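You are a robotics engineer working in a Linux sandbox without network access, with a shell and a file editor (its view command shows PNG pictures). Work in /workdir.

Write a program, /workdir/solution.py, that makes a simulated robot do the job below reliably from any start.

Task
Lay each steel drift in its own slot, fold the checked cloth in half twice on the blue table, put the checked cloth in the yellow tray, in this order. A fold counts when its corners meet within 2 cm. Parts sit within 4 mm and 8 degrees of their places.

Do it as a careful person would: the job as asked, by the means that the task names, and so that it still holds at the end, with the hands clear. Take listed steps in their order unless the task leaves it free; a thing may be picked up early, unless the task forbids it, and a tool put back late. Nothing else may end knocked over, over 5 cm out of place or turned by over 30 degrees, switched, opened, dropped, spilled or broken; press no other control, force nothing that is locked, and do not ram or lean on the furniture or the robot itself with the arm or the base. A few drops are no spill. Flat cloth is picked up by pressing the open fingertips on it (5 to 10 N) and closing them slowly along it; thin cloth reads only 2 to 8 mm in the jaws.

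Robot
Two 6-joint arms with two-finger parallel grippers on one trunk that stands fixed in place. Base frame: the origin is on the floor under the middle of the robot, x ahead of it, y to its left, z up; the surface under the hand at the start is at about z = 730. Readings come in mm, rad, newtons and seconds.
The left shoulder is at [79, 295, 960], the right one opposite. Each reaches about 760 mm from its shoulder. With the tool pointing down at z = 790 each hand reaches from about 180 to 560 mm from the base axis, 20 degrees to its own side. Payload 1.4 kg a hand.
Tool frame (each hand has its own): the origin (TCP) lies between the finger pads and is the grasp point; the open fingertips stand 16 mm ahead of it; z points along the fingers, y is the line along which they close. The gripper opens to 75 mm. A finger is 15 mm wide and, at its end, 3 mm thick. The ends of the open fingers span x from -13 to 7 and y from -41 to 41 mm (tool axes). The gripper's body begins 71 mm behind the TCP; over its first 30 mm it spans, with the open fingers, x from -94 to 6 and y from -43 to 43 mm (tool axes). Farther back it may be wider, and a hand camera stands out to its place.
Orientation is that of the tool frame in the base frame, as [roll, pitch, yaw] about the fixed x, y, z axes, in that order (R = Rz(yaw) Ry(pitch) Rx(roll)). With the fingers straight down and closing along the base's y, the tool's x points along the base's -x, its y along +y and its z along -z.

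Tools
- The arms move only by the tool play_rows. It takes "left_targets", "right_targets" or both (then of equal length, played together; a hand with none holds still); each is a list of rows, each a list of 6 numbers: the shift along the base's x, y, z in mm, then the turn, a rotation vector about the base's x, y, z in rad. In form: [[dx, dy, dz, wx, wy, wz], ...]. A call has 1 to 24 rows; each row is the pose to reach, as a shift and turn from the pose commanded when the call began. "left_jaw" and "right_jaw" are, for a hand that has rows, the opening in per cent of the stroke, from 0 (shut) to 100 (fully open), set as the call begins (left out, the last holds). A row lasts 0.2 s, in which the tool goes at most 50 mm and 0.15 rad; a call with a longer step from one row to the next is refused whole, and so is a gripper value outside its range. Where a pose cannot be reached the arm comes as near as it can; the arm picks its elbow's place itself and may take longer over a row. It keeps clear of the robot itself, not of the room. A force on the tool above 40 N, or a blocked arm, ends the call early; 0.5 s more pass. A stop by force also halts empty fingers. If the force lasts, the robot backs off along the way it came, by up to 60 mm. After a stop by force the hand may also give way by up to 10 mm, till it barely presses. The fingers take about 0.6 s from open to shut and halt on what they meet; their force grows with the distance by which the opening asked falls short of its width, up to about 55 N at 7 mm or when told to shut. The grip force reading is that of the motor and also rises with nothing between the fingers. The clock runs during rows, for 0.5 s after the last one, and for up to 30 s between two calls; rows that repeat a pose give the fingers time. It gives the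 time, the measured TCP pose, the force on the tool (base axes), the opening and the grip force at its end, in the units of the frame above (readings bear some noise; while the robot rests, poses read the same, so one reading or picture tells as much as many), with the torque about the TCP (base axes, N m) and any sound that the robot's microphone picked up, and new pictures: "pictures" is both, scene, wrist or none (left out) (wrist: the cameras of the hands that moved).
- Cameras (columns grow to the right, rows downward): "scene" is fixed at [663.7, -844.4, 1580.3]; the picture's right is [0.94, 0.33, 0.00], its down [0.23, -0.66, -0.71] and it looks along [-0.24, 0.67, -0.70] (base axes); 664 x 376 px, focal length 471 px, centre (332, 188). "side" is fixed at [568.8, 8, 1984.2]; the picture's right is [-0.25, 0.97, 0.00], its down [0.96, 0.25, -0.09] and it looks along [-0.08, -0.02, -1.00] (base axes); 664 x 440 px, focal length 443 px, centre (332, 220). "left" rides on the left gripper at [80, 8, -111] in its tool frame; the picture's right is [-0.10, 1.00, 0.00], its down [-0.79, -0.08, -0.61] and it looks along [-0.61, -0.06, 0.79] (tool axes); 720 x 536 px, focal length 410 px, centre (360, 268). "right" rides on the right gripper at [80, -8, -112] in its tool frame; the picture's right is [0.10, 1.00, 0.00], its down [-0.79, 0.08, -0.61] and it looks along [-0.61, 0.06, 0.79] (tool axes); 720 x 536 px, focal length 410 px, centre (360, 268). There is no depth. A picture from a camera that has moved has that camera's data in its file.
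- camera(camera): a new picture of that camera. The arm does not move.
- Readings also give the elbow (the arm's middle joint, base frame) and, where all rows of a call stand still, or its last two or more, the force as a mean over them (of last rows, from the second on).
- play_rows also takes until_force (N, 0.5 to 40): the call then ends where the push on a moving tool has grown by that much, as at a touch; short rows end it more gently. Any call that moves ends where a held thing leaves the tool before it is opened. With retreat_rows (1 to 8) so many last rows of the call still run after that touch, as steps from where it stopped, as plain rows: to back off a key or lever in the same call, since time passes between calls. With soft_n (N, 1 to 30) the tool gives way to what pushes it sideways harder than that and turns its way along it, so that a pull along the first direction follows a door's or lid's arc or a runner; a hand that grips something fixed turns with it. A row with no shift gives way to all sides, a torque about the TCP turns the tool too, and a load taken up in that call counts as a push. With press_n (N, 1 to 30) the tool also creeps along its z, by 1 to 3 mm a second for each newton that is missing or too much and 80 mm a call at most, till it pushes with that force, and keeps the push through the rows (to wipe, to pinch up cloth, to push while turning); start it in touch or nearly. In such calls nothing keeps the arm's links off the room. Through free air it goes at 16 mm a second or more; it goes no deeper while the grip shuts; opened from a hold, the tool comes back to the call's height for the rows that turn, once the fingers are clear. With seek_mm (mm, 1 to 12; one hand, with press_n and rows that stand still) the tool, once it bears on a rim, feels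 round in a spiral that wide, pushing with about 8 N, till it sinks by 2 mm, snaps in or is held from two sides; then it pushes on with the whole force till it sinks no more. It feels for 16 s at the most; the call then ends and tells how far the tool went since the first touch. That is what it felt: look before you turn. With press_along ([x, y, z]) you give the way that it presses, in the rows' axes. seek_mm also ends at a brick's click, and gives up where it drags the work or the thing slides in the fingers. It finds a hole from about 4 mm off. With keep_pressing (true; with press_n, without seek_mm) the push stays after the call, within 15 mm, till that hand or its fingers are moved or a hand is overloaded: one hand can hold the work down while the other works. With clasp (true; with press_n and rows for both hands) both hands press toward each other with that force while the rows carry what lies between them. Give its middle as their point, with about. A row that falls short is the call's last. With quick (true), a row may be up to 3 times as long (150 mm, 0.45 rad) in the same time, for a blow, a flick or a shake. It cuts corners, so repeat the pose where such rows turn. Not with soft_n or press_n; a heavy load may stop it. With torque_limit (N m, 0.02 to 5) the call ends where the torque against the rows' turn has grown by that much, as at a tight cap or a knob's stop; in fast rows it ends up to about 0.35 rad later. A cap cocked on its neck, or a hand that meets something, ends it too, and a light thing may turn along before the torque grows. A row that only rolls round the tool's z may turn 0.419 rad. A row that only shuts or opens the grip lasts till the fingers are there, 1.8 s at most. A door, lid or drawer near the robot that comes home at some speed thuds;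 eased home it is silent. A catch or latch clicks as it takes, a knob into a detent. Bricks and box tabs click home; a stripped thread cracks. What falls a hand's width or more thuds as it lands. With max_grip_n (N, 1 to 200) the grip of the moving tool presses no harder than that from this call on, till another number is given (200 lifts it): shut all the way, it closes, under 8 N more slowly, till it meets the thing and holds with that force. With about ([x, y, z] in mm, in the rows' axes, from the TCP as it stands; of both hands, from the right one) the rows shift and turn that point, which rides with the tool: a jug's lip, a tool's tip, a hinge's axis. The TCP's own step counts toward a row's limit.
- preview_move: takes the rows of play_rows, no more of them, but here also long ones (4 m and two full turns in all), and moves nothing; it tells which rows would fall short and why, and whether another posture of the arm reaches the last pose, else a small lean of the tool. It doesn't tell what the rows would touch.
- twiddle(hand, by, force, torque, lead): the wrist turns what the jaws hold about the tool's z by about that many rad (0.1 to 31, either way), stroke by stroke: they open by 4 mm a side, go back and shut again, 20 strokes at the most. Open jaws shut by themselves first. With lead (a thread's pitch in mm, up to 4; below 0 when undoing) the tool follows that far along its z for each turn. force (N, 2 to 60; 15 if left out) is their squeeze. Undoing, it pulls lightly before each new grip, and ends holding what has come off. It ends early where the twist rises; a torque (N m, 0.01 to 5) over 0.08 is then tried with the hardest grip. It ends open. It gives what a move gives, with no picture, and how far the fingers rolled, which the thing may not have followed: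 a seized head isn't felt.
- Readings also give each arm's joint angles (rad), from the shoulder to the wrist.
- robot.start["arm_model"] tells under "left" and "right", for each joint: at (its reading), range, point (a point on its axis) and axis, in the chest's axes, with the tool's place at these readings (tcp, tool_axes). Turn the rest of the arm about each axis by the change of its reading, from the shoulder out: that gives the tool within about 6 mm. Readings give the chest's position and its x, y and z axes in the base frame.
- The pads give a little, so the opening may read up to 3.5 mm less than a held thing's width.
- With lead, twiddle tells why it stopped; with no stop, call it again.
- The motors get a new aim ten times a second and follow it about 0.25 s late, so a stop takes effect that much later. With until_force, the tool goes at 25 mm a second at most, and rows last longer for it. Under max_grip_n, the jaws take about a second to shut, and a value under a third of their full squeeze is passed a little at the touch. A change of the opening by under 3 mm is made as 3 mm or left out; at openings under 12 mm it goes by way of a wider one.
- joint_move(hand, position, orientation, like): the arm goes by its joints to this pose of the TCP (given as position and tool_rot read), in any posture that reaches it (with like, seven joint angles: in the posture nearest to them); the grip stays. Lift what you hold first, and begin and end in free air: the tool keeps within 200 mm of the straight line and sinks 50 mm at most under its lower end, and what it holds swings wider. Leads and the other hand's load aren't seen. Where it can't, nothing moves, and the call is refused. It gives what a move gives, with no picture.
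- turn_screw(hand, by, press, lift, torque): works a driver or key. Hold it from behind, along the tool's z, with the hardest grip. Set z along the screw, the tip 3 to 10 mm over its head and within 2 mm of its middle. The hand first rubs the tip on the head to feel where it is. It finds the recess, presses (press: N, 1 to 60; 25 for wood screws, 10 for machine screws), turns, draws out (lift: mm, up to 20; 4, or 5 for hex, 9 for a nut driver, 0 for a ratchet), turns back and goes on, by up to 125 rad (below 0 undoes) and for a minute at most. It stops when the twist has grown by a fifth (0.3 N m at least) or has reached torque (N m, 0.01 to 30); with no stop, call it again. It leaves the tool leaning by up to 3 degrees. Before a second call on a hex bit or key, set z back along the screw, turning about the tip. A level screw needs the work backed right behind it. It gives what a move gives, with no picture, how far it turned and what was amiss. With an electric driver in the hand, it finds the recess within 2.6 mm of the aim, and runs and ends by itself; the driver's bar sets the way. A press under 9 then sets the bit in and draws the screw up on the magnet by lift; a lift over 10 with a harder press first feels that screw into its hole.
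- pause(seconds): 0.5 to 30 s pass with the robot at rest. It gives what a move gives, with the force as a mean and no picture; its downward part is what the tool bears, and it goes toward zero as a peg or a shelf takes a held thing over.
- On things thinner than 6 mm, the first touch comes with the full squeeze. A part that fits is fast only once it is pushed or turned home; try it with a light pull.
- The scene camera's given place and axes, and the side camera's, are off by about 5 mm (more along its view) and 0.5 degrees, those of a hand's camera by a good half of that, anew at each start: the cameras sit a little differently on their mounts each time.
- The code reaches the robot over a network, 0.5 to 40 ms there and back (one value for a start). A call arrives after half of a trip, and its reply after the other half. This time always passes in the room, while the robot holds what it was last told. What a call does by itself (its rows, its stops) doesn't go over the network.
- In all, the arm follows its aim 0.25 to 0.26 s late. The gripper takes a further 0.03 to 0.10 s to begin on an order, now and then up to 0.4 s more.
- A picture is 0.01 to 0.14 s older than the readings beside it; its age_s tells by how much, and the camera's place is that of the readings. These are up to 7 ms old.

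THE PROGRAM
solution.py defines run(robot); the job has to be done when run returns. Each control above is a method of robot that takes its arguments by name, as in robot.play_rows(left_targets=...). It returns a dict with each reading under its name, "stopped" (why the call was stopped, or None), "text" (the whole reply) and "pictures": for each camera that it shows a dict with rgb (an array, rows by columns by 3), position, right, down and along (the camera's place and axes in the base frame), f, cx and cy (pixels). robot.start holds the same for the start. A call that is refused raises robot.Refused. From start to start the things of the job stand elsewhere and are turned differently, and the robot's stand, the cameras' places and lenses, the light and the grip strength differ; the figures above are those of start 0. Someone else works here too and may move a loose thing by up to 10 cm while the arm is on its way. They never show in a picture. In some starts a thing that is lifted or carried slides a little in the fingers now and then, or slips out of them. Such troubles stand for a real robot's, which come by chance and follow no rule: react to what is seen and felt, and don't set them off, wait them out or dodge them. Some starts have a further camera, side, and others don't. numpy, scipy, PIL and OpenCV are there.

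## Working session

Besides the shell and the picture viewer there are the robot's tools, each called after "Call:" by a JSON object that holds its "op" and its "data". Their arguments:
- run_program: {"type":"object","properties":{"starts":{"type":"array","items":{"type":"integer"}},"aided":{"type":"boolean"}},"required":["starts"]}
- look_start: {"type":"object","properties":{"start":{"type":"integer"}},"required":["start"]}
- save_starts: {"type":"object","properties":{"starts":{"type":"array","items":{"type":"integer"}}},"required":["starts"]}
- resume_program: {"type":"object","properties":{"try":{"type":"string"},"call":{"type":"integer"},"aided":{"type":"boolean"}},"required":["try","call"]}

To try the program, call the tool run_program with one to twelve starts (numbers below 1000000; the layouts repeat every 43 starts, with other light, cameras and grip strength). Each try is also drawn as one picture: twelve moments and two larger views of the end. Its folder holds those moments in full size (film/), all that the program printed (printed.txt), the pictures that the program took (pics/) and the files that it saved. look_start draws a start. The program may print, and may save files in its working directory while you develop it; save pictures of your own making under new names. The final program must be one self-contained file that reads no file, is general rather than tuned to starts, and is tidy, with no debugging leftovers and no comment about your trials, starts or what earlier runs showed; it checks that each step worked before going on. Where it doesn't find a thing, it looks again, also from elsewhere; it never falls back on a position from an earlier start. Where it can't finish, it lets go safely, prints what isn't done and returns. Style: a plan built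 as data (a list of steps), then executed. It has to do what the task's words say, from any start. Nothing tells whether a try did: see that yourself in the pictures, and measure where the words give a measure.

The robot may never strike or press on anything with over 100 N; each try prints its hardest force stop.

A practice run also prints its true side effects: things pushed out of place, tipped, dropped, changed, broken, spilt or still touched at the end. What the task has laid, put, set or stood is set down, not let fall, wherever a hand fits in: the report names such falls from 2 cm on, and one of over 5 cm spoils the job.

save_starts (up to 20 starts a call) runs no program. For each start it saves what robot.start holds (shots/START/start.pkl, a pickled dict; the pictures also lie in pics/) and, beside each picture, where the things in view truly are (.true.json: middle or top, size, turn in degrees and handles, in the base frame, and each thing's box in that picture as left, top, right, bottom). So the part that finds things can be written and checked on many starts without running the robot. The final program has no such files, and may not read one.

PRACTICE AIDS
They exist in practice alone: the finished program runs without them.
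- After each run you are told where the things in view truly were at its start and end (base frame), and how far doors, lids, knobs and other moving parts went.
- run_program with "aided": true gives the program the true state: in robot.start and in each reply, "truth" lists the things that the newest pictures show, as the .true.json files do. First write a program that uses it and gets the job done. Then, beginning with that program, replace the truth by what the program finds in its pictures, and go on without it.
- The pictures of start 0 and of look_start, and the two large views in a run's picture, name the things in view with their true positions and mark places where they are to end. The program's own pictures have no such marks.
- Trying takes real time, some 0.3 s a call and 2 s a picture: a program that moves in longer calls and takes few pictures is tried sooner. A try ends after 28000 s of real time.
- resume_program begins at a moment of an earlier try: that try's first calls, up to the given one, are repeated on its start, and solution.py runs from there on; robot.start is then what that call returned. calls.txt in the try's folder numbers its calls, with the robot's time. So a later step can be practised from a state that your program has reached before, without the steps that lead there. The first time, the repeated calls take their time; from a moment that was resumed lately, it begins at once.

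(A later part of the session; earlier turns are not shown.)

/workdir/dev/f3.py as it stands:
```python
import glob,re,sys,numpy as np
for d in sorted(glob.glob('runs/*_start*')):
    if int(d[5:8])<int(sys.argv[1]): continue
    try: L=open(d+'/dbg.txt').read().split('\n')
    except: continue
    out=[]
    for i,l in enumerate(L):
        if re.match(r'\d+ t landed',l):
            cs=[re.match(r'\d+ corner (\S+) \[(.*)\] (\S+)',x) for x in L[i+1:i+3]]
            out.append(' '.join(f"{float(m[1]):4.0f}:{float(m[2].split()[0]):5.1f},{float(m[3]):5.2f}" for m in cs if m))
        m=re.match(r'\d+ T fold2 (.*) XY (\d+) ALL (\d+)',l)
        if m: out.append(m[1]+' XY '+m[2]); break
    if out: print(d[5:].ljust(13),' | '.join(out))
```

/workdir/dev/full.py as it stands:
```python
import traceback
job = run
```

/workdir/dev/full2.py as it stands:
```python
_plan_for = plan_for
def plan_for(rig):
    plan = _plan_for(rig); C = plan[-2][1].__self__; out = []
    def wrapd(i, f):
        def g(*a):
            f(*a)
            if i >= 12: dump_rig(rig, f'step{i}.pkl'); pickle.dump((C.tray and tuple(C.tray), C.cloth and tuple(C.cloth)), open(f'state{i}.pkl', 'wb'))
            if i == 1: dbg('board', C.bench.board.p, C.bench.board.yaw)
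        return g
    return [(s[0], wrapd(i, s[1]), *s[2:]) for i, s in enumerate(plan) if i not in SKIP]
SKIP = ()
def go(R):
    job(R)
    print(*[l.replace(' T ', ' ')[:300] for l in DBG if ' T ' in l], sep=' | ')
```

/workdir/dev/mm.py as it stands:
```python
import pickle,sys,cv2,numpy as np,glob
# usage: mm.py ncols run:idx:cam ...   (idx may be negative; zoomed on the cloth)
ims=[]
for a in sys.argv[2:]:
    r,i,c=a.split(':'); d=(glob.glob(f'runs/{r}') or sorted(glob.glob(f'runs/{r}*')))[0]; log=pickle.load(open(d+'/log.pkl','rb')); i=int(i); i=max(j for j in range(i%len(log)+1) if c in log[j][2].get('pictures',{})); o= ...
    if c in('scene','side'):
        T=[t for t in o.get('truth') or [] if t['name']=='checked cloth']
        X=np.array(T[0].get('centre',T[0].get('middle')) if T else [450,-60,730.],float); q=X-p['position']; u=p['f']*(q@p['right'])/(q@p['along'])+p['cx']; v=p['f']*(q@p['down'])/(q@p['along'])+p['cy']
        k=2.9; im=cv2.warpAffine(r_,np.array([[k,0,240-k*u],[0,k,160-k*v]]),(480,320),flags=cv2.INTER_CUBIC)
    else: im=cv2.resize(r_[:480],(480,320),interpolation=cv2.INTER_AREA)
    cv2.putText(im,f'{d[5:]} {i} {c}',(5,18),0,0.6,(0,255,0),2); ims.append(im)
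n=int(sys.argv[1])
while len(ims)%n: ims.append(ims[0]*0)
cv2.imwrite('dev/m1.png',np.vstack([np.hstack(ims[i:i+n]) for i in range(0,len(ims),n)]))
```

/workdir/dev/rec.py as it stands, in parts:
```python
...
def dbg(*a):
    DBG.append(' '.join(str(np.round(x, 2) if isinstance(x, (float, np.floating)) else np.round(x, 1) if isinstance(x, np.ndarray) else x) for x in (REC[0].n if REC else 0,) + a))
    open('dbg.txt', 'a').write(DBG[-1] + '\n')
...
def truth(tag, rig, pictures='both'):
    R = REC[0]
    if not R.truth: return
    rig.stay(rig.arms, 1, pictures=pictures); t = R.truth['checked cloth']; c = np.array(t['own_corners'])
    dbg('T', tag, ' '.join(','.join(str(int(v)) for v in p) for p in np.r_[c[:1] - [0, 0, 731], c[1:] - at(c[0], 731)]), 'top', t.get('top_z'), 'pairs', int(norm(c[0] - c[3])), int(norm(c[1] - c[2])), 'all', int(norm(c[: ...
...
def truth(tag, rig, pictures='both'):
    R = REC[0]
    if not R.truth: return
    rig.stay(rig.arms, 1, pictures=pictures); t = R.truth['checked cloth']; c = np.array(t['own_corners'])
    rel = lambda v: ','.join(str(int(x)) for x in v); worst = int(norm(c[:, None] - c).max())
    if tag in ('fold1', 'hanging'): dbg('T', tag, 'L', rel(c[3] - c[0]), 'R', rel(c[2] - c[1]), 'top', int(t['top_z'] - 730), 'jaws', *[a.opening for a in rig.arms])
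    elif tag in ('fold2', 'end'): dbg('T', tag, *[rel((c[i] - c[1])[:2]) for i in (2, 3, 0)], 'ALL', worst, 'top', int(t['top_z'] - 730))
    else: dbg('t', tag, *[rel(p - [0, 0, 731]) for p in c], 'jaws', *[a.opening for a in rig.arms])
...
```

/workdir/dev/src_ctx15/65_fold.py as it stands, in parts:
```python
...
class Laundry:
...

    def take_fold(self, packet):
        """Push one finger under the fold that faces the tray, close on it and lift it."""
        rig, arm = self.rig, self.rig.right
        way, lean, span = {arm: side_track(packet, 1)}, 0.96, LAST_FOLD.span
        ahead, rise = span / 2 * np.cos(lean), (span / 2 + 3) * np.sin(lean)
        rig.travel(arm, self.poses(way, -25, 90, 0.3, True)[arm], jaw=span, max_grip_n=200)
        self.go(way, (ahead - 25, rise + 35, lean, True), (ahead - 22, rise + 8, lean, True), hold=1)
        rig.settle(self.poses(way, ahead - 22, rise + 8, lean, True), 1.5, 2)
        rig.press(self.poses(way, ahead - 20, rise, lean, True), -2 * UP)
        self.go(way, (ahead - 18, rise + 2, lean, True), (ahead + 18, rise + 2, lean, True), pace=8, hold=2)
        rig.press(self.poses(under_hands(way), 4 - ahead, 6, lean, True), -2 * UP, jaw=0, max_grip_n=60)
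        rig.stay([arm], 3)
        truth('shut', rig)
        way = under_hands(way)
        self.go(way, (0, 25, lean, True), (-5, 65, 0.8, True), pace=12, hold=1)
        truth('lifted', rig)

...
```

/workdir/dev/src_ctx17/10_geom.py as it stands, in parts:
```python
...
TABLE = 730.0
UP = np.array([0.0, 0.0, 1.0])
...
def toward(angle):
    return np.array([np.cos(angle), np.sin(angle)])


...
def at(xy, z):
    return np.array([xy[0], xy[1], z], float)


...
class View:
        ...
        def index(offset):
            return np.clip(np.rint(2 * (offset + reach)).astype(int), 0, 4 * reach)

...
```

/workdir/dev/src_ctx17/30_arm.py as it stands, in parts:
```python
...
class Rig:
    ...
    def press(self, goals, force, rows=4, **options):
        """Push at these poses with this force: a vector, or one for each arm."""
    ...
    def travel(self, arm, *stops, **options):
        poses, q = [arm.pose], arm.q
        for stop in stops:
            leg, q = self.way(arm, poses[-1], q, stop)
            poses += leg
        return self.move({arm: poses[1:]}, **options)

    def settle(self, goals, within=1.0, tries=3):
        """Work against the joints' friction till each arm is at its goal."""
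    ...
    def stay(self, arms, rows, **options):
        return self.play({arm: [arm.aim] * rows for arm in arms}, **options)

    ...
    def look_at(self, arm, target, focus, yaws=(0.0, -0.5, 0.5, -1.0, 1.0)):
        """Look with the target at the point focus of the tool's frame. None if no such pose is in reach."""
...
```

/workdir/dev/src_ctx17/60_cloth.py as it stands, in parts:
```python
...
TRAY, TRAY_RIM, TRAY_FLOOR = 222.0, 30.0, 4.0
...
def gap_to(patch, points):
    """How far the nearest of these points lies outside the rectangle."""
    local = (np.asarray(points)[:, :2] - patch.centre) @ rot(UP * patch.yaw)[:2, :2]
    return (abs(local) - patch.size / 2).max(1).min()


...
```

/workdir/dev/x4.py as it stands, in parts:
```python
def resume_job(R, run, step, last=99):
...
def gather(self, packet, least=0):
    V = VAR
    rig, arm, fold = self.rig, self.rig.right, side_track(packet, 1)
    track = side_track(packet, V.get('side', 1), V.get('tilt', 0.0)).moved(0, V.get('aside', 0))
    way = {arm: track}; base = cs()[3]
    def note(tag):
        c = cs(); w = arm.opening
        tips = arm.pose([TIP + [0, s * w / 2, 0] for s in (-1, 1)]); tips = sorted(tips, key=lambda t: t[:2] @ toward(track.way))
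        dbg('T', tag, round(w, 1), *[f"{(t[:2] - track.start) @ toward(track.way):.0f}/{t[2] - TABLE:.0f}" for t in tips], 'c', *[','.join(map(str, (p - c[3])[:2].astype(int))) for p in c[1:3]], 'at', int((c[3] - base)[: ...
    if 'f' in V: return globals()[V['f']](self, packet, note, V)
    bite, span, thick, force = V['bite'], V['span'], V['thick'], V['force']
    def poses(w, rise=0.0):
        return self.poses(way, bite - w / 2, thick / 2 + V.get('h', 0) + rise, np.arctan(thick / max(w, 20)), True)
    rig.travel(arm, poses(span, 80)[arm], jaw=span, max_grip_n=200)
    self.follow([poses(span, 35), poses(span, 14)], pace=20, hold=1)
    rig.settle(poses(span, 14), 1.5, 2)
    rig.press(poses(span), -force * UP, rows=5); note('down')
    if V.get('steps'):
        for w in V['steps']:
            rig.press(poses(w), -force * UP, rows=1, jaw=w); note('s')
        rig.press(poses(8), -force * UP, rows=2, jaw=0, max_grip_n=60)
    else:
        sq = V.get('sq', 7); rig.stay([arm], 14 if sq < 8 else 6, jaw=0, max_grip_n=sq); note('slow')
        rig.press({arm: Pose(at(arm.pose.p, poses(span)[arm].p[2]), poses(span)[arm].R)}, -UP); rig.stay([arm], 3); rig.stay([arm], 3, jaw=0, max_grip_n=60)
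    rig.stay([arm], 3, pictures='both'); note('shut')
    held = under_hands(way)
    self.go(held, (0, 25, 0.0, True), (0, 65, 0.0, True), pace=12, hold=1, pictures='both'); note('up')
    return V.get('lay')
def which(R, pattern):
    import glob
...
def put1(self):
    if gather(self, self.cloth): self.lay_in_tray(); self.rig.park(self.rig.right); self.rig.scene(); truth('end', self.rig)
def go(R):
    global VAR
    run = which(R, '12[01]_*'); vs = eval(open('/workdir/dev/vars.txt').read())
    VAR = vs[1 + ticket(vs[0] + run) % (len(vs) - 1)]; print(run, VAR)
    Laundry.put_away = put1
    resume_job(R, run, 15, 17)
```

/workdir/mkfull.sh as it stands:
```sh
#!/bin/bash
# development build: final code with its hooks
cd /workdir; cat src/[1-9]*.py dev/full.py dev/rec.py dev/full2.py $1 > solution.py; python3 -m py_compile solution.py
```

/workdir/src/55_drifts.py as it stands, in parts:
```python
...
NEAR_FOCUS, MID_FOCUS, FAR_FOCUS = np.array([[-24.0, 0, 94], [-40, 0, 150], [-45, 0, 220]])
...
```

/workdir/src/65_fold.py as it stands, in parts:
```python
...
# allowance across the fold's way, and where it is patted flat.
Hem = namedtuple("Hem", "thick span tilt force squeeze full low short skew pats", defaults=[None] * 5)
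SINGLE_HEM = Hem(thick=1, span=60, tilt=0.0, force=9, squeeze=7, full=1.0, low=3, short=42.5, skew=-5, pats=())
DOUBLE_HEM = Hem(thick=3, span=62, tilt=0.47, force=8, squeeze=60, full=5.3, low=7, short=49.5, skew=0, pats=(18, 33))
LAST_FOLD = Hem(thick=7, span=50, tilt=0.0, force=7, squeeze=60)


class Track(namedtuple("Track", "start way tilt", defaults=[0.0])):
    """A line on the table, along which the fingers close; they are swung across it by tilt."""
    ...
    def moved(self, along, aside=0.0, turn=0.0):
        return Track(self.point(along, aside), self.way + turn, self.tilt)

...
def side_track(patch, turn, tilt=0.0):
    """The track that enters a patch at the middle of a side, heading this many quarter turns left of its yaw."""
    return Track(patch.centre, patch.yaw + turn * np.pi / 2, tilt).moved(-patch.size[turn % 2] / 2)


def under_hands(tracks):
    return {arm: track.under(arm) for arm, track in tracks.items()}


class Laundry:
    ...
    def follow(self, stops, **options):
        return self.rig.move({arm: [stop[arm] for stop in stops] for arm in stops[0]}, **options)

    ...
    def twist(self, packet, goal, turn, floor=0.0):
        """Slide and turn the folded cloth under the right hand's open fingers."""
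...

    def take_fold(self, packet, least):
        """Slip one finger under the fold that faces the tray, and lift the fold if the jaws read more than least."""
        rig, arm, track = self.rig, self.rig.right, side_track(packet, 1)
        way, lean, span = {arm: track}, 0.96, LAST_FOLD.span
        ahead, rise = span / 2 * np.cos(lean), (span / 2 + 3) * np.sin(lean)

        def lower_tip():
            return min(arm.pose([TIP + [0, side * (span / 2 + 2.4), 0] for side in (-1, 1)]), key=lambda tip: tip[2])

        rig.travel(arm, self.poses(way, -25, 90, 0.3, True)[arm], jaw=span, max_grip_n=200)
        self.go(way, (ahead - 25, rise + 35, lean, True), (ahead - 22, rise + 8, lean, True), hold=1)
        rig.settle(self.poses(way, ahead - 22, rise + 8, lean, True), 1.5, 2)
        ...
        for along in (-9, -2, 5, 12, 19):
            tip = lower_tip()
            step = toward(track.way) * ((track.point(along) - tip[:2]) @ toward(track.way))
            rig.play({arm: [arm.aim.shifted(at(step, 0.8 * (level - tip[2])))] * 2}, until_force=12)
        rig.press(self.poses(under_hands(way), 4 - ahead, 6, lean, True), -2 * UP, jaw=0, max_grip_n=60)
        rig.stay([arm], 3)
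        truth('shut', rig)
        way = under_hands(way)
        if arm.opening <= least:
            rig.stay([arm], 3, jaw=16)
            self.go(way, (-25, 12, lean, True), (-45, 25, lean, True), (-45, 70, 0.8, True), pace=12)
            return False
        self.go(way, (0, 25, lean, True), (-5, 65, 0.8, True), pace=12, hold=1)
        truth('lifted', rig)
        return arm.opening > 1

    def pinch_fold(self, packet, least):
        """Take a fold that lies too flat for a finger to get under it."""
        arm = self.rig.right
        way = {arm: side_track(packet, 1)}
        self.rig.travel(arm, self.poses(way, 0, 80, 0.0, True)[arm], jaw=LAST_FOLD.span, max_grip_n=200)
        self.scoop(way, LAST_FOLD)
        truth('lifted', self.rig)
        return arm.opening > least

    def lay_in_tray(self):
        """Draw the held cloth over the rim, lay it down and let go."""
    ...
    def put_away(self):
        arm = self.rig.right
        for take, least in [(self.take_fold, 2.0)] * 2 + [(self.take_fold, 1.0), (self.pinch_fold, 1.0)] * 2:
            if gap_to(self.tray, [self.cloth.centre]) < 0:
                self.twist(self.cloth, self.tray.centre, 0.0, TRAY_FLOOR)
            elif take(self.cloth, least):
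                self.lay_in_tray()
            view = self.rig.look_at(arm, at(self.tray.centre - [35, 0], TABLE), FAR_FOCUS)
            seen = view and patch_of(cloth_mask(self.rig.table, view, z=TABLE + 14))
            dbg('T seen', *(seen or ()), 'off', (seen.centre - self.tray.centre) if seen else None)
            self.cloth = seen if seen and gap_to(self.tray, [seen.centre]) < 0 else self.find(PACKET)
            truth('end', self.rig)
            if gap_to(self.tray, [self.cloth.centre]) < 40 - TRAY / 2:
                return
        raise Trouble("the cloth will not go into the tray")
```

View /workdir/dev/m1.png

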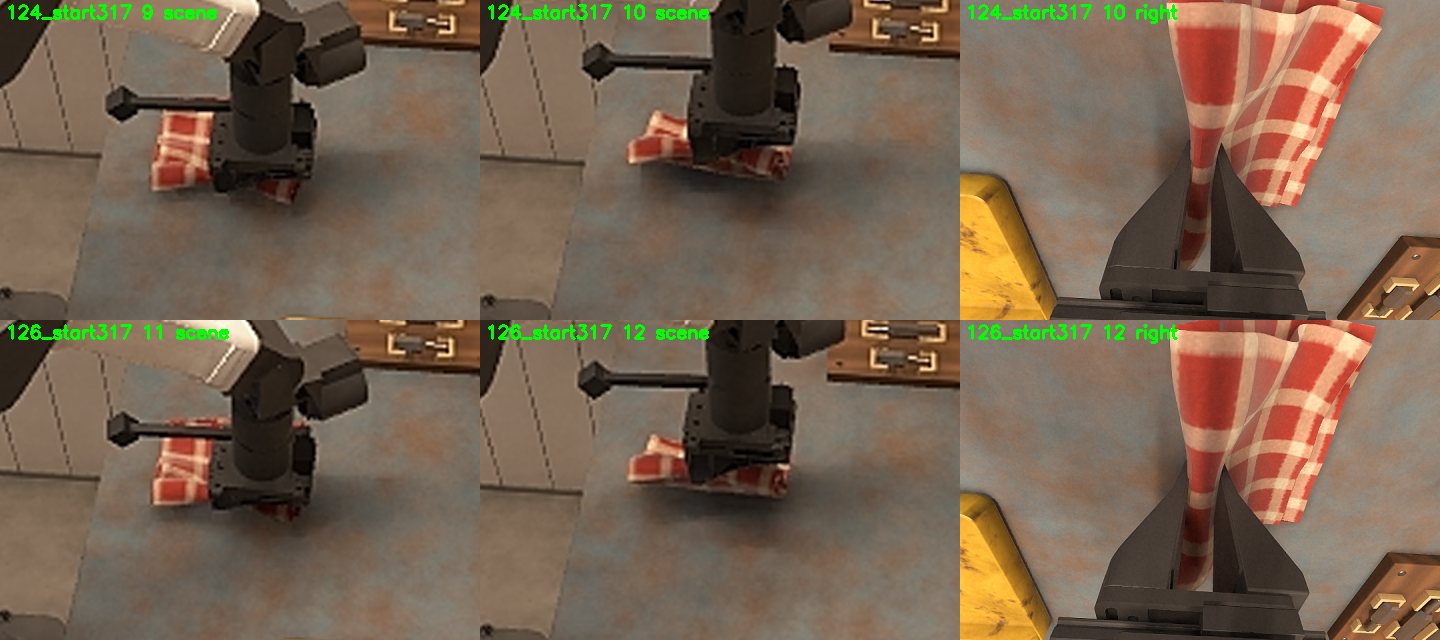

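```bash
cd /workdir && python3 - <<'E'
p='dev/x4.py'; s=open(p).read()
s=s.replace("    return V.get('lay')\n","""    if not V.get('lay'): return
    h, lean, jaw = V['lay']
    bed = Track(self.tray.centre, self.tray.yaw + np.pi / 2).moved(-25)
    swung = self.poses({arm: bed}, 0, 22, 0.1)[arm].R[:2, 2] @ toward(bed.way + np.pi / 2)
    bed, rim = {arm: bed.moved(0, -40 * swung)}, TRAY / 2 + 25
    L = V.get('L', 0.4)
    self.go(bed, (rim + 50, 75, L), (rim - 25, 75, L)); note('rim')
    self.go(bed, (60, 55, L), (15, 30, lean), (0, h, lean), pace=12, hold=1); note('laid')
    rig.stay([arm], 6, jaw=jaw, pictures='both'); note('open')
    self.go(bed, (0, h + 35, lean), (0, 120), pace=12)
    return True
""")
s=s.replace("if gather(self, self.cloth): self.lay_in_tray(); self.rig.park","if gather(self, self.cloth): self.rig.look_at(self.rig.right, at(self.tray.centre - [35, 0], TABLE), FAR_FOCUS); self.rig.park")
open(p,'w').write(s)
E
cat > dev/vars.txt <<'E'
['c', dict(bite=66, span=75, thick=4, force=10, steps=(65,55,45,35,25,18), lay=(22,0.0,70)),
 dict(bite=56, span=68, thick=4, force=10, steps=(58,48,38,28,18), lay=(30,0.3,70))]
E
./mkfull.sh dev/x4.py
```

```text
(no output)
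```

Call:
{"op": "resume_program", "data": {"try": "121_start317", "call": 244, "aided": true}}

```text
start 317: the program ran to its end; ended at 480 s after 22 calls; force stops 0; side effects: none; picture: runs/128_start317/film.png
truly, at the start (base frame, mm): long drift middle [410.0, 280.0, 738.0], turned -90.0 degrees; medium drift middle [341.0, 244.0, 738.0], turned 125.0 degrees; short drift middle [388.0, 392.0, 738.0], turned -170.0 degrees; stubby drift middle [509.0, 379.0, 738.0], turned -103.0 degrees; tiny drift middle [445.0, 150.0, 738.0], turned -92.0 degrees; checked cloth middle [505.0, -25.0, 731.0], its own corners [[325.0, 105.0, 731.0], [379.0, -206.0, 731.0], [688.0, -154.0, 731.0], [636.0, 157.0, 731.0]], 100% lying open; blue table top [595.0, 35.0, 730.0], turned -90.0 degrees; yellow tray top [614.0, -318.0, 734.0], turned -90.0 degrees
truly, at the end (base frame, mm): long drift middle [629.0, 385.0, 754.0], turned 0.0 degrees; medium drift middle [629.0, 339.0, 754.0], turned -180.0 degrees; short drift middle [629.0, 290.0, 754.0], turned -180.0 degrees; stubby drift middle [629.0, 242.0, 754.0], turned -180.0 degrees; tiny drift middle [629.0, 195.0, 754.0], turned 0.0 degrees; checked cloth middle [617.0, -301.0, 739.0], its own corners [[696.0, -230.0, 737.0], [694.0, -230.0, 743.0], [699.0, -251.0, 739.0], [697.0, -226.0, 735.0]], 27% lying open; blue table top [595.0, 35.0, 730.0], turned -90.0 degrees; yellow tray top [614.0, -318.0, 734.0], turned -90.0 degrees
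121_start317 {'bite': 66, 'span': 75, 'thick': 4, 'force': 10, 'steps': (65, 55, 45, 35, 25, 18), 'lay': (22, 0.0, 70)}
  9  2 (right hand): the held thing left the tool; the commanded p
3 down 75.1 -12/-2 63/1 c -5,3 -3,-4 at 0 | 4 s 65.1 -6/-2 59/1 c -5,3 -4,-4 at -4 | 5 s 54.5 7/-2 61/1 c -5,3 -3,-5 at -1 | 6 s 44.8 12/-2 57/1 c -5,4 -3,-4 at -7 | 7 s 34.8 21/-2 56/1 c -5,4 -3,-4 at -9 | 8 s 25.1 29/-1 54/1 c -4,4 -2,-4 at -10 | 9 s 16.2 34/2 50/4 c -4,3 -3,-8 at 0 | 11 shut 12.4 42/-2 55/0 c -4,4 -3,-8 at 4 | 12 up 12.4 43/58 55/58 c -4,3 0,-14 at -13 | 13 rim 12.4 -163/66 -152/71 c -5,2 -5,-18 at -245 | 14 laid 12.4 -274/21 -262/21 c -3,-4 2,-25 at -306 | 15 open 70.2 -305/17 -235/15 c -3,-4 2,-25 at -305 | 22 end -1,-4,2 -3,-4,8 2,-25,4 XY 25 ALL 25 top 32
```

Call:
{"op": "resume_program", "data": {"try": "121_start317", "call": 244, "aided": true}}

```text
start 317: the program ran to its end; ended at 474 s after 19 calls; force stops 0; side effects: none; picture: runs/129_start317/film.png
truly, at the start (base frame, mm): long drift middle [410.0, 280.0, 738.0], turned -90.0 degrees; medium drift middle [341.0, 244.0, 738.0], turned 125.0 degrees; short drift middle [388.0, 392.0, 738.0], turned -170.0 degrees; stubby drift middle [509.0, 379.0, 738.0], turned -103.0 degrees; tiny drift middle [445.0, 150.0, 738.0], turned -92.0 degrees; checked cloth middle [505.0, -25.0, 731.0], its own corners [[325.0, 105.0, 731.0], [379.0, -206.0, 731.0], [688.0, -154.0, 731.0], [636.0, 157.0, 731.0]], 100% lying open; blue table top [595.0, 35.0, 730.0], turned -90.0 degrees; yellow tray top [614.0, -318.0, 734.0], turned -90.0 degrees
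truly, at the end (base frame, mm): long drift middle [629.0, 385.0, 754.0], turned 0.0 degrees; medium drift middle [629.0, 339.0, 754.0], turned -180.0 degrees; short drift middle [629.0, 290.0, 754.0], turned -180.0 degrees; stubby drift middle [629.0, 242.0, 754.0], turned -180.0 degrees; tiny drift middle [629.0, 195.0, 754.0], turned 0.0 degrees; checked cloth middle [615.0, -309.0, 739.0], its own corners [[699.0, -243.0, 737.0], [696.0, -243.0, 743.0], [700.0, -264.0, 739.0], [699.0, -238.0, 735.0]], 27% lying open; blue table top [595.0, 35.0, 730.0], turned -90.0 degrees; yellow tray top [614.0, -318.0, 734.0], turned -90.0 degrees
121_start317 {'bite': 56, 'span': 68, 'thick': 4, 'force': 10, 'steps': (58, 48, 38, 28, 18), 'lay': (30, 0.3, 70)}
3 down 67.8 -16/-2 52/1 c -5,3 -4,-4 at 0 | 4 s 58.1 -10/-2 48/1 c -5,4 -4,-4 at -4 | 5 s 48.3 -2/-2 46/1 c -5,3 -3,-5 at -5 | 6 s 38.3 6/-2 45/1 c -5,3 -3,-5 at -8 | 7 s 28.4 16/-2 44/1 c -5,3 -3,-5 at -9 | 8 s 16.7 25/-2 42/1 c -5,3 -3,-4 at -11 | 10 shut 12.7 31/-1 43/1 c -5,4 -2,-4 at -10 | 11 up 12.4 30/62 42/62 c -5,3 -1,-12 at -31 | 12 rim 12.4 -165/67 -154/72 c -5,3 -4,-16 at -245 | 13 laid 12.4 -276/32 -264/35 c -3,-5 0,-26 at -318 | 14 open 70.2 -304/16 -237/35 c -3,-5 1,-26 at -317 | 19 end 0,-5,2 -3,-5,8 1,-26,4 XY 26 ALL 26 top 32
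```

Call:
{"op": "resume_program", "data": {"try": "121_start301", "call": 244, "aided": true}}

```text
start 301: the program ran to its end; ended at 461 s after 24 calls; force stops 0; side effects: none; picture: runs/130_start301/film.png
truly, at the start (base frame, mm): long drift middle [384.0, 187.0, 738.0], turned 103.0 degrees; medium drift middle [362.0, 377.0, 738.0], turned -97.0 degrees; short drift middle [303.0, 168.0, 738.0], turned 123.0 degrees; stubby drift middle [432.0, 330.0, 738.0], turned -136.0 degrees; tiny drift middle [458.0, 145.0, 738.0], turned -45.0 degrees; checked cloth middle [493.0, -95.0, 731.0], its own corners [[316.0, 38.0, 731.0], [361.0, -270.0, 731.0], [673.0, -228.0, 731.0], [628.0, 84.0, 731.0]], 100% lying open; blue table top [545.0, -15.0, 730.0], turned -90.0 degrees; yellow tray top [422.0, -390.0, 734.0], turned -96.0 degrees; yellow tray middle [422.0, -390.0, 745.0], turned -96.0 degrees
truly, at the end (base frame, mm): long drift middle [579.0, 335.0, 754.0], turned -180.0 degrees; medium drift middle [579.0, 288.0, 754.0], turned 180.0 degrees; short drift middle [579.0, 240.0, 754.0], turned -180.0 degrees; stubby drift middle [579.0, 191.0, 754.0], turned 180.0 degrees; tiny drift middle [579.0, 145.0, 754.0], turned 0.0 degrees; checked cloth middle [428.0, -369.0, 738.0], its own corners [[510.0, -298.0, 737.0], [504.0, -297.0, 742.0], [509.0, -317.0, 739.0], [511.0, -297.0, 735.0]], 27% lying open; blue table top [545.0, -15.0, 730.0], turned -90.0 degrees; yellow tray top [422.0, -390.0, 734.0], turned -96.0 degrees; yellow tray middle [422.0, -390.0, 745.0], turned -96.0 degrees
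121_start301 {'bite': 66, 'span': 75, 'thick': 4, 'force': 10, 'steps': (65, 55, 45, 35, 25, 18), 'lay': (22, 0.0, 70)}
  11  2 (right hand): the held thing left the tool; the commanded p
5 down 74.9 -11/-1 63/3 c -7,1 -6,-7 at 0 | 6 s 65.4 -5/-1 60/2 c -7,1 -6,-7 at -5 | 7 s 55.9 3/-0 59/3 c -7,1 -6,-7 at -5 | 8 s 43.3 13/-0 56/2 c -7,1 -6,-7 at -9 | 9 s 35.3 21/-0 56/3 c -7,1 -5,-7 at -10 | 10 s 23.6 31/-0 55/3 c -7,1 -5,-7 at -12 | 11 s 16.3 37/3 53/6 c -7,1 -7,-10 at 4 | 13 shut 12.5 45/-0 58/2 c -7,1 -6,-10 at 8 | 14 up 12.5 46/59 58/59 c -7,1 -5,-12 at -11 | 15 rim 12.5 -165/69 -154/73 c -7,2 -3,-17 at -236 | 16 laid 12.5 -274/19 -262/19 c -7,-1 -1,-21 at -305 | 17 open 69.5 -305/18 -235/18 c -7,0 -2,-20 at -305 | 24 end -1,-1,2 -7,0,7 -2,-20,4 XY 20 ALL 20 top 27
```

```bash
cd /workdir; python3 dev/mm.py 3 128_start317:-1:scene 129_start317:-1:scene 130_start301:-1:scene 128_start317:-1:right 129_start317:-1:right 130_start301:-1:right
```

```text
(no output)
```

View /workdir/dev/m1.png

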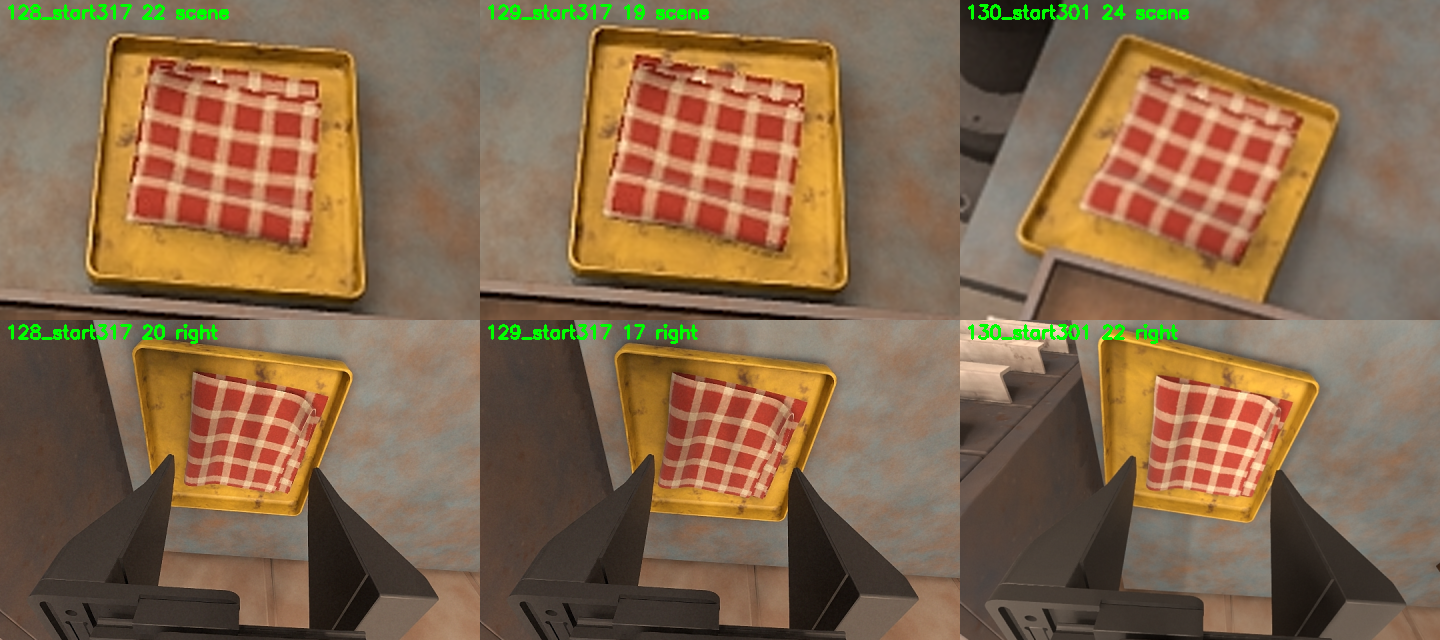

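```bash
cd /workdir && python3 - <<'E'
p='dev/x4.py'; s=open(p).read()
s=s.replace("""    self.go(bed, (0, h + 35, lean), (0, 120), pace=12)
""","""    self.go(bed, (0, h + 35, lean), (0, 70), pace=12)
    for a, b, hs, side in V.get('strokes', ()):
        tr = Track(self.tray.centre, self.tray.yaw + np.pi / 2).moved(0, -side)
        def P(al, hh): return self.poses({arm: tr.moved(al, 0, -np.pi / 2)}, 0, hh + 4, 0.0, True)
        try:
            self.follow([P(a, 50), P(a, hs + 12)], pace=15, hold=1, jaw=60); rig.settle(P(a, hs + 12), 1.5, 2)
            self.follow([P(a, hs)], pace=6, hold=1); note('on')
            self.follow([P(b, hs)], pace=8, hold=1); note('stroked')
            self.follow([P(b, 50)], pace=12, hold=1); note('off')
        except Trouble as e: dbg('T', e)
""")
s=s.replace("""    def note(tag):
""","""    def note(tag):
        if tag in ('s', 'down', 'rim') and not V.get('all'): return
""")
open(p,'w').write(s)
E
cat > dev/vars.txt <<'E'
['d', dict(bite=60, span=72, thick=4, force=10, steps=(60,48,36,24), lay=(22,-0.2,70), L=-0.3, strokes=[(-60,30,10,0),(0,28,6,0),(0,28,3,0)]),
 dict(bite=60, span=72, thick=4, force=10, steps=(60,48,36,24), lay=(22,0.0,70), strokes=[(10,38,4,0),(10,38,1,0)])]
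E
./mkfull.sh dev/x4.py
```

```text
(no output)
```

Call:
{"op": "resume_program", "data": {"try": "121_start301", "call": 244, "aided": true}}

```text
start 301: the program ran to its end; ended at 482 s after 36 calls; force stops 0; side effects: none; picture: runs/131_start301/film.png
truly, at the start (base frame, mm): long drift middle [384.0, 187.0, 738.0], turned 103.0 degrees; medium drift middle [362.0, 377.0, 738.0], turned -97.0 degrees; short drift middle [303.0, 168.0, 738.0], turned 123.0 degrees; stubby drift middle [432.0, 330.0, 738.0], turned -136.0 degrees; tiny drift middle [458.0, 145.0, 738.0], turned -45.0 degrees; checked cloth middle [493.0, -95.0, 731.0], its own corners [[316.0, 38.0, 731.0], [361.0, -270.0, 731.0], [673.0, -228.0, 731.0], [628.0, 84.0, 731.0]], 100% lying open; blue table top [545.0, -15.0, 730.0], turned -90.0 degrees; yellow tray top [422.0, -390.0, 734.0], turned -96.0 degrees; yellow tray middle [422.0, -390.0, 745.0], turned -96.0 degrees
truly, at the end (base frame, mm): long drift middle [579.0, 335.0, 754.0], turned -180.0 degrees; medium drift middle [579.0, 288.0, 754.0], turned 180.0 degrees; short drift middle [579.0, 240.0, 754.0], turned -180.0 degrees; stubby drift middle [579.0, 191.0, 754.0], turned 180.0 degrees; tiny drift middle [579.0, 145.0, 754.0], turned 0.0 degrees; checked cloth middle [432.0, -320.0, 746.0], its own corners [[513.0, -291.0, 737.0], [508.0, -290.0, 738.0], [509.0, -293.0, 740.0], [514.0, -291.0, 735.0]], 15% lying open; blue table top [545.0, -15.0, 730.0], turned -90.0 degrees; yellow tray top [422.0, -390.0, 734.0], turned -96.0 degrees; yellow tray middle [422.0, -390.0, 745.0], turned -96.0 degrees
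121_start301 {'bite': 60, 'span': 72, 'thick': 4, 'force': 10, 'steps': (60, 48, 36, 24), 'lay': (22, -0.2, 70), 'L': -0.3, 'strokes': [(-60, 30, 10, 0), (0, 28, 6, 0), (0, 28, 3, 0)]}
11 shut 13.3 37/0 50/2 c -7,1 -8,-10 at -8 | 12 up 12.5 37/62 50/62 c -7,1 -4,-13 at -22 | 14 laid 12.5 -277/25 -265/22 c -6,1 -2,-17 at -312 | 15 open 70.3 -305/30 -236/16 c -6,2 -2,-17 at -312 | 20 on 60.0 -307/15 -302/14 c -7,1 -2,-17 at -314 | 21 stroked 60.0 -221/16 -216/15 c -6,1 -3,-3 at -299 | 22 off 60.0 -216/52 -211/53 c -6,1 -3,-3 at -299 | 26 on 60.0 -248/11 -243/10 c -6,1 -3,-3 at -299 | 27 stroked 60.0 -221/11 -216/11 c -6,1 -4,-3 at -299 | 28 off 60.0 -218/53 -213/54 c -5,1 -4,-2 at -299 | 30 on 60.0 -248/8 -243/8 c -5,1 -4,-2 at -299 | 31 stroked 60.0 -220/6 -215/6 c -5,1 -4,-2 at -299 | 32 off 60.0 -220/54 -215/54 c -6,1 -5,-2 at -299 | 36 end -1,0,2 -6,1,3 -5,-2,5 XY 6 ALL 7 top 48
```

Call:
{"op": "resume_program", "data": {"try": "121_start301", "call": 244, "aided": true}}

```text
start 301: the program ran to its end; ended at 474 s after 31 calls; force stops 0; side effects: none; picture: runs/132_start301/film.png
truly, at the start (base frame, mm): long drift middle [384.0, 187.0, 738.0], turned 103.0 degrees; medium drift middle [362.0, 377.0, 738.0], turned -97.0 degrees; short drift middle [303.0, 168.0, 738.0], turned 123.0 degrees; stubby drift middle [432.0, 330.0, 738.0], turned -136.0 degrees; tiny drift middle [458.0, 145.0, 738.0], turned -45.0 degrees; checked cloth middle [493.0, -95.0, 731.0], its own corners [[316.0, 38.0, 731.0], [361.0, -270.0, 731.0], [673.0, -228.0, 731.0], [628.0, 84.0, 731.0]], 100% lying open; blue table top [545.0, -15.0, 730.0], turned -90.0 degrees; yellow tray top [422.0, -390.0, 734.0], turned -96.0 degrees; yellow tray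 middle [422.0, -390.0, 745.0], turned -96.0 degrees
truly, at the end (base frame, mm): long drift middle [579.0, 335.0, 754.0], turned -180.0 degrees; medium drift middle [579.0, 288.0, 754.0], turned 180.0 degrees; short drift middle [579.0, 240.0, 754.0], turned -180.0 degrees; stubby drift middle [579.0, 191.0, 754.0], turned 180.0 degrees; tiny drift middle [579.0, 145.0, 754.0], turned 0.0 degrees; checked cloth middle [426.0, -356.0, 738.0], its own corners [[510.0, -291.0, 737.0], [504.0, -290.0, 743.0], [508.0, -297.0, 742.0], [512.0, -290.0, 735.0]], 26% lying open; blue table top [545.0, -15.0, 730.0], turned -90.0 degrees; yellow tray top [422.0, -390.0, 734.0], turned -96.0 degrees; yellow tray middle [422.0, -390.0, 745.0], turned -96.0 degrees
121_start301 {'bite': 60, 'span': 72, 'thick': 4, 'force': 10, 'steps': (60, 48, 36, 24), 'lay': (22, 0.0, 70), 'strokes': [(10, 38, 4, 0), (10, 38, 1, 0)]}
11 shut 13.3 37/0 50/2 c -7,1 -8,-9 at -8 | 12 up 12.5 37/62 50/62 c -7,1 -4,-12 at -23 | 14 laid 12.5 -277/23 -265/23 c -9,0 -3,-20 at -311 | 15 open 70.3 -307/22 -237/22 c -8,1 -3,-20 at -311 | 20 on 60.4 -237/8 -232/8 c -8,0 -3,-20 at -311 | 21 stroked 60.4 -211/8 -206/8 c -7,0 -1,-8 at -298 | 22 off 60.4 -208/52 -203/53 c -7,0 -3,-12 at -298 | 25 on 60.4 -238/8 -233/7 c -8,1 -4,-13 at -298 | 26 stroked 60.4 -216/8 -210/7 c -8,1 -3,-2 at -298 | 27 off 60.4 -203/52 -198/52 c -8,0 -4,-7 at -298 | 31 end -2,-1,2 -8,0,8 -4,-7,7 XY 8 ALL 11 top 21
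```

```bash
cd /workdir && python3 - <<'E'
p='src/65_fold.py'; s=open(p).read()
def rep(a,b):
    global s
    assert s.count(a)==1,(a,s.count(a)); s=s.replace(a,b)
rep('''Hem = namedtuple("Hem", "thick span tilt force squeeze full low short skew pats", defaults=[None] * 5)''','''Hem = namedtuple("Hem", "thick span tilt force squeeze full low short skew pats")''')
rep("short=49.5","short=45.0")
rep("LAST_FOLD = Hem(thick=7, span=50, tilt=0.0, force=7, squeeze=60)\n","")
rep('''    def take_fold(self, packet, least):
        """Slip one finger under the fold that faces the tray, and lift the fold if the jaws read more than least."""
''','''    def take_fold(self, packet):
        """Slip one finger under the fold that faces the tray, and lift the fold if the jaws have got hold of it."""
''')
rep("{arm: track}, 0.96, LAST_FOLD.span","{arm: track}, 0.96, 50")
rep('''        if arm.opening <= least:
            rig.stay([arm], 3, jaw=16)
            self.go(way, (-25, 12, lean, True), (-45, 25, lean, True), (-45, 70, 0.8, True), pace=12)
''','''        if arm.opening < 2.4:
            rig.stay([arm], 3, jaw=16)
            self.go(way, (-25, 12, lean, True), (-45, 25, lean, True), (-45, 70, 0.8, True), pace=12)
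''')
a=s.index("    def pinch_fold("); b=s.index("            view = self.rig.look_at(arm, at(self.tray.centre - [35, 0]")
s=s[:a]+'''    def gather_fold(self, packet):
        """Take a fold that lies too flat to get under: one finger pins the layers, the other sweeps the fold up to it."""
        rig, arm = self.rig, self.rig.right
        way = {arm: side_track(packet, 1)}

        def poses(span, rise=0):
            return self.poses(way, 60 - span / 2, 2 + rise, 4 / max(span, 20), True)

        rig.travel(arm, poses(72, 80)[arm], jaw=72, max_grip_n=200)
        self.follow([poses(72, 35), poses(72, 14)], pace=20, hold=1)
        rig.settle(poses(72, 14), 1.5, 2)
        rig.press(poses(72), -10 * UP, rows=5)
        for span in (60, 48, 36, 24):
            rig.press(poses(span), -10 * UP, rows=1, jaw=span)
        rig.press(poses(8), -10 * UP, rows=2, jaw=0, max_grip_n=60)
        rig.stay([arm], 3)
        self.go(under_hands(way), (0, 25, 0, True), (0, 65, 0, True), pace=12, hold=1)
        truth('gathered', rig)
        return arm.opening > 1

    def lay_in_tray(self, beyond, lean, jaw):
        """Draw the held cloth over the rim till the fingers are beyond the tray's middle, lay it down and let go."""
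        arm = self.rig.right
        bed = side_track(self.tray, 1).moved(TRAY / 2 - beyond)
        swung = self.poses({arm: bed}, 0, 22, 0.1)[arm].R[:2, 2] @ toward(bed.way + np.pi / 2)
        bed, rim = {arm: bed.moved(0, -60 * swung)}, TRAY / 2 + beyond
        self.go(bed, (rim + 50, 75, lean), (rim - 25, 80, lean))
        self.go(bed, (60, 62, 0.65 * lean), (10, 35, 0.3 * lean), (0, 22, 0.15 * lean), pace=12, hold=1)
        truth('laid', self.rig)
        self.rig.stay([arm], 5, jaw=jaw)
        self.go(bed, (-6, 42, 0.05), (-8, 70), (0, 120), pace=12)

    def even_up(self):
        """Gathering draws the top layer back: stroke it up to the tray's wall, at which the others stop."""
        way = {self.rig.right: side_track(self.tray, 1).moved(TRAY / 2 + 10, -20)}
        for _ in range(3):
            self.go(way, (0, 50), (0, 20), hold=1, jaw=0, max_grip_n=10)
            self.rig.settle(self.poses(way, 0, 20), 1.5, 2)
            self.go(way, (0, TRAY_FLOOR + 4), (27, TRAY_FLOOR + 4), pace=7, hold=1)
            self.go(way, (25, 50), pace=12)
            truth('end', self.rig)

    def put_away(self):
        arm = self.rig.right
        for attempt in range(5):
            if gap_to(self.tray, [self.cloth.centre]) < 0:
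                self.twist(self.cloth, self.tray.centre, 0.0, TRAY_FLOOR)
            elif attempt == 0:
                if self.take_fold(self.cloth):
                    self.lay_in_tray(beyond=55, lean=0.7, jaw=28)
            elif self.gather_fold(self.cloth):
                self.lay_in_tray(beyond=25, lean=-0.2, jaw=70)
                self.even_up()
'''+s[b:]
open(p,'w').write(s)
E
cat dev/res.py > dev/x5.py; sed -n '/^def which/,/^    return best/p' dev/x4.py >> dev/x5.py; cat >> dev/x5.py <<'E'
def go(R):
    resume_job(R, which(R, '12[01]_*'), 15)
E
./mkfull.sh dev/x5.py; awk '/step 13/{f=1} /step 14/{exit} f' runs/121_start315/dbg.txt | cut -c1-200; python3 dev/f3.py 119
```

```text
212 step 13 fold the cloth once
212 slide to [455.  20.] -1.3
219 T fold1 L 1,3,1 R 8,0,9 top 10
221 cloth [453.6  12.7] 0.33 [320.3 159.6] 1.01
224 corner 39.74 [ 1.  -1.3] 0.0
225 corner 37.19 [-0.9  2.3] -0.01
234 T scoop jaws 4.3 6.1 behind 0.0
234 t lifted 601,-2,1 357,-101,61 358,-97,56 600,-5,0 jaws 4.3 6.1
235 t high 513,-41,1 335,-113,152 335,-110,147 511,-44,0 jaws 4.2 6.1
236 corner 60.4 [-3.6  2.3] 0.05
236 corner 115.77 [1.2 4.4] 0.08
236 bottom [-0.   3.6] 0.05 115.33
237 t spread 513,-41,1 414,-86,82 414,-82,77 511,-44,0 jaws 4.2 6.1
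238 corner 39.89 [2.5 1.4] -0.03
238 corner 54.97 [-1.6 -0.1] 0.0
238 bottom [0.7 0.5] -0.04 115.6
240 t landed 529,-33,1 463,-63,20 464,-59,15 527,-36,0 jaws 4.2 6.1
241 corner 111.21 [4.4 3.6] 0.09
241 corner 126.28 [15.7  7.1] 0.11
241 bottom [11.2  1.7] 0.1 116.69
241 T dragged 11.34
244 corner 38.63 [ 0.5 -1.4] -0.03
244 corner 86.16 [-2.   0.7] 0.0
244 bottom [-0.9 -0. ] -0.01 112.62
247 t landed 535,-22,1 479,-61,16 480,-57,11 534,-25,0 jaws 4.2 6.0
248 corner 113.75 [-6.9  2. ] 0.12
248 corner 127.09 [ 5.6 12.7] 0.14
248 bottom [2.5 7. ] 0.14 112.28
250 t pinned 538,-18,1 480,-60,8 481,-56,3 537,-22,0 jaws 4.2 6.0
252 t opened 534,-18,1 476,-61,8 476,-58,4 533,-22,0 jaws 61.7 61.8
255 T fold2 0,3,1 12,2,5 -15,-21,10 XY 35 ALL 35 top 27
257 cloth [433.8   7.4] 0.53 [161.3 158.6] 1.02
119_start270   188: -3.5,-0.06  302: -1.3, 0.23 |  253: -1.7,-0.03  338: -3.6,-0.03 | 1,3,1 12,5,5 6,3,6 XY 13
119_start281   298: -4.3,-0.12  167:  2.2, 0.09 |  232: -0.1,-0.06  296: -5.2,-0.03 | 2,3,1 14,5,6 9,1,6 XY 14
120_start260   266: -5.5,-0.13  199: -0.3, 0.03 |  378: -6.4, 0.02  230: -4.2, 0.02 | 2,5,1 14,1,5 9,-2,5 XY 14
120_start266   303: -4.2,-0.12  204:  0.4, 0.05 |  405:  7.0,-0.03  369: -0.9,-0.03 | -2,-2,1 16,13,5 9,11,6 XY 23
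120_start268   179: -4.1,-0.03  190:  0.2, 0.05 |  230: -1.5,-0.04  254: -6.4,-0.06 | 1,4,1 14,2,5 9,-3,5 XY 14
120_start273   187: -3.8,-0.01  229:  0.5, 0.12 |  146:  1.9, 0.00  152:  1.4, 0.00 | 2,5,2 6,5,5 2,3,5 XY 7
120_start275   230: -1.3,-0.04  142:  0.1, 0.06 |  307: -1.8,-0.04  343: -7.3,-0.03 | 2,5,1 15,5,3 7,1,4 XY 15
120_start277   297: -3.6,-0.13  151:  0.5, 0.05 |   94:  6.7,-0.07  126: -2.2,-0.06 | 3,4,2 11,3,8 7,1,10 XY 11
120_start290   207: -3.4,-0.10  216: -7.8, 0.24
120_start291   203: -1.9,-0.06  177:  1.4, 0.09 |  179: -1.8, 0.00  150: -0.6, 0.02 | 2,4,1 10,0,4 3,-5,5 XY 10
120_start295   277: -3.1,-0.12  202:  3.3, 0.05 |  186: -0.4,-0.04  205: -7.4,-0.07 | 2,5,1 17,4,3 9,0,3 XY 17
120_start298   210: -2.1,-0.07  156: -0.6, 0.09 |  406: -1.9,-0.01  221: -3.0, 0.00 | 2,6,1 13,9,4 7,6,6 XY 15
121_start301   307: -4.1,-0.12  199:  1.2, 0.05 |  121: 14.0,-0.10   49:  3.5,-0.07 | 0,2,2 0,7,6 -8,5,6 XY 9
121_start302   274: -4.1,-0.18  243:  1.8, 0.03 |   68: -0.5,-0.07   77: -5.3,-0.04 | 2,4,2 8,3,8 4,-1,7 XY 8
121_start304   214: -2.7,-0.06  210:  1.5, 0.05 |   43:  2.2,-0.03   53: -1.4,-0.03 | 2,3,1 4,3,4 -1,0,5 XY 5
121_start305   212: -2.7,-0.06  169: -0.5, 0.05 |   43: -5.6, 0.03   41: -1.2, 0.03 | 0,2,2 4,4,7 -2,-2,8 XY 8
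121_start306   231: -2.3,-0.04  141:  0.4, 0.05 |  163:  6.1,-0.06   39:  0.9,-0.04 | 1,3,1 1,6,6 -3,6,7 XY 6
121_start307   273: -2.6,-0.13  194:  2.5, 0.05 |   40: -1.8, 0.00   43: -0.7, 0.02 | 1,5,2 3,2,6 -3,-2,6 XY 8
121_start308   256: -3.5,-0.09  207:  3.8, 0.03 |   53:  4.7,-0.10   73: -2.3,-0.06 | 3,4,1 4,5,4 -1,2,7 XY 6
121_start310   187: -2.8,-0.06  200:  0.6, 0.11 |   60:  1.4,-0.04   41: -1.5,-0.03 | 2,3,1 3,2,4 -2,2,6 XY 5
121_start312   190:  0.2,-0.06  137: -0.6, 0.05 |  104:  5.5,-0.06   53: -0.9,-0.04 | 1,6,2 3,4,5 -2,2,6 XY 6
121_start314   290: -4.6,-0.13  222:  1.4, 0.05 |  116: 11.6,-0.07   38:  4.4,-0.06 | 2,5,2 2,3,5 -4,0,6 XY 7
121_start315   191: -2.1,-0.03  240:  3.9, 0.11 |  111:  4.4, 0.09  126: 15.7, 0.11 |  114: -6.9, 0.12  127:  5.6, 0.14 | 0,3,1 12,2,5 -15,-21,10 XY 35
121_start317   221: -5.3,-0.12  206: -1.2, 0.06 |   57: 10.0,-0.12   37:  0.4,-0.07 | 2,4,1 2,6,8 -4,3,10 XY 6
```

Call:
{"op": "resume_program", "data": {"try": "121_start301", "call": 244, "aided": true}}

```text
start 301: the program ran to its end; ended at 503 s after 47 calls; force stops 0; side effects: none; picture: runs/133_start301/film.png
truly, at the start (base frame, mm): long drift middle [384.0, 187.0, 738.0], turned 103.0 degrees; medium drift middle [362.0, 377.0, 738.0], turned -97.0 degrees; short drift middle [303.0, 168.0, 738.0], turned 123.0 degrees; stubby drift middle [432.0, 330.0, 738.0], turned -136.0 degrees; tiny drift middle [458.0, 145.0, 738.0], turned -45.0 degrees; checked cloth middle [493.0, -95.0, 731.0], its own corners [[316.0, 38.0, 731.0], [361.0, -270.0, 731.0], [673.0, -228.0, 731.0], [628.0, 84.0, 731.0]], 100% lying open; blue table top [545.0, -15.0, 730.0], turned -90.0 degrees; yellow tray top [422.0, -390.0, 734.0],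 turned -96.0 degrees; yellow tray middle [422.0, -390.0, 745.0], turned -96.0 degrees
truly, at the end (base frame, mm): long drift middle [579.0, 335.0, 754.0], turned -180.0 degrees; medium drift middle [579.0, 288.0, 754.0], turned 180.0 degrees; short drift middle [579.0, 240.0, 754.0], turned -180.0 degrees; stubby drift middle [579.0, 191.0, 754.0], turned 180.0 degrees; tiny drift middle [579.0, 145.0, 754.0], turned 0.0 degrees; checked cloth middle [430.0, -350.0, 741.0], its own corners [[502.0, -289.0, 737.0], [480.0, -276.0, 775.0], [505.0, -292.0, 758.0], [502.0, -289.0, 735.0]], 25% lying open; blue table top [545.0, -15.0, 730.0], turned -90.0 degrees; yellow tray top [422.0, -390.0, 734.0], turned -96.0 degrees; yellow tray middle [422.0, -390.0, 745.0], turned -96.0 degrees
17 seen [450.5 -91.4] 0.64 [158.4  90.8] 0.57 off [ 27.5 296. ] | 19 end -2,0,2 -8,2,7 -1,-24,5 XY 26 ALL 27 top 23 | 38 end -2,0,2 -24,2,7 -3,-27,4 XY 35 ALL 35 top 29 | 41 end -1,0,2 -25,2,25 2,-15,13 XY 31 ALL 35 top 30 | 44 end 0,0,2 -22,13,40 3,-3,23 XY 29 ALL 47 top 45 | 46 seen [ 427.7 -349.7] 0.0 [159.1 146.1] 1.04 off [ 4.7 37.7] | 46 end 0,0,2 -22,13,40 3,-3,23 XY 29 ALL 47 top 45
```

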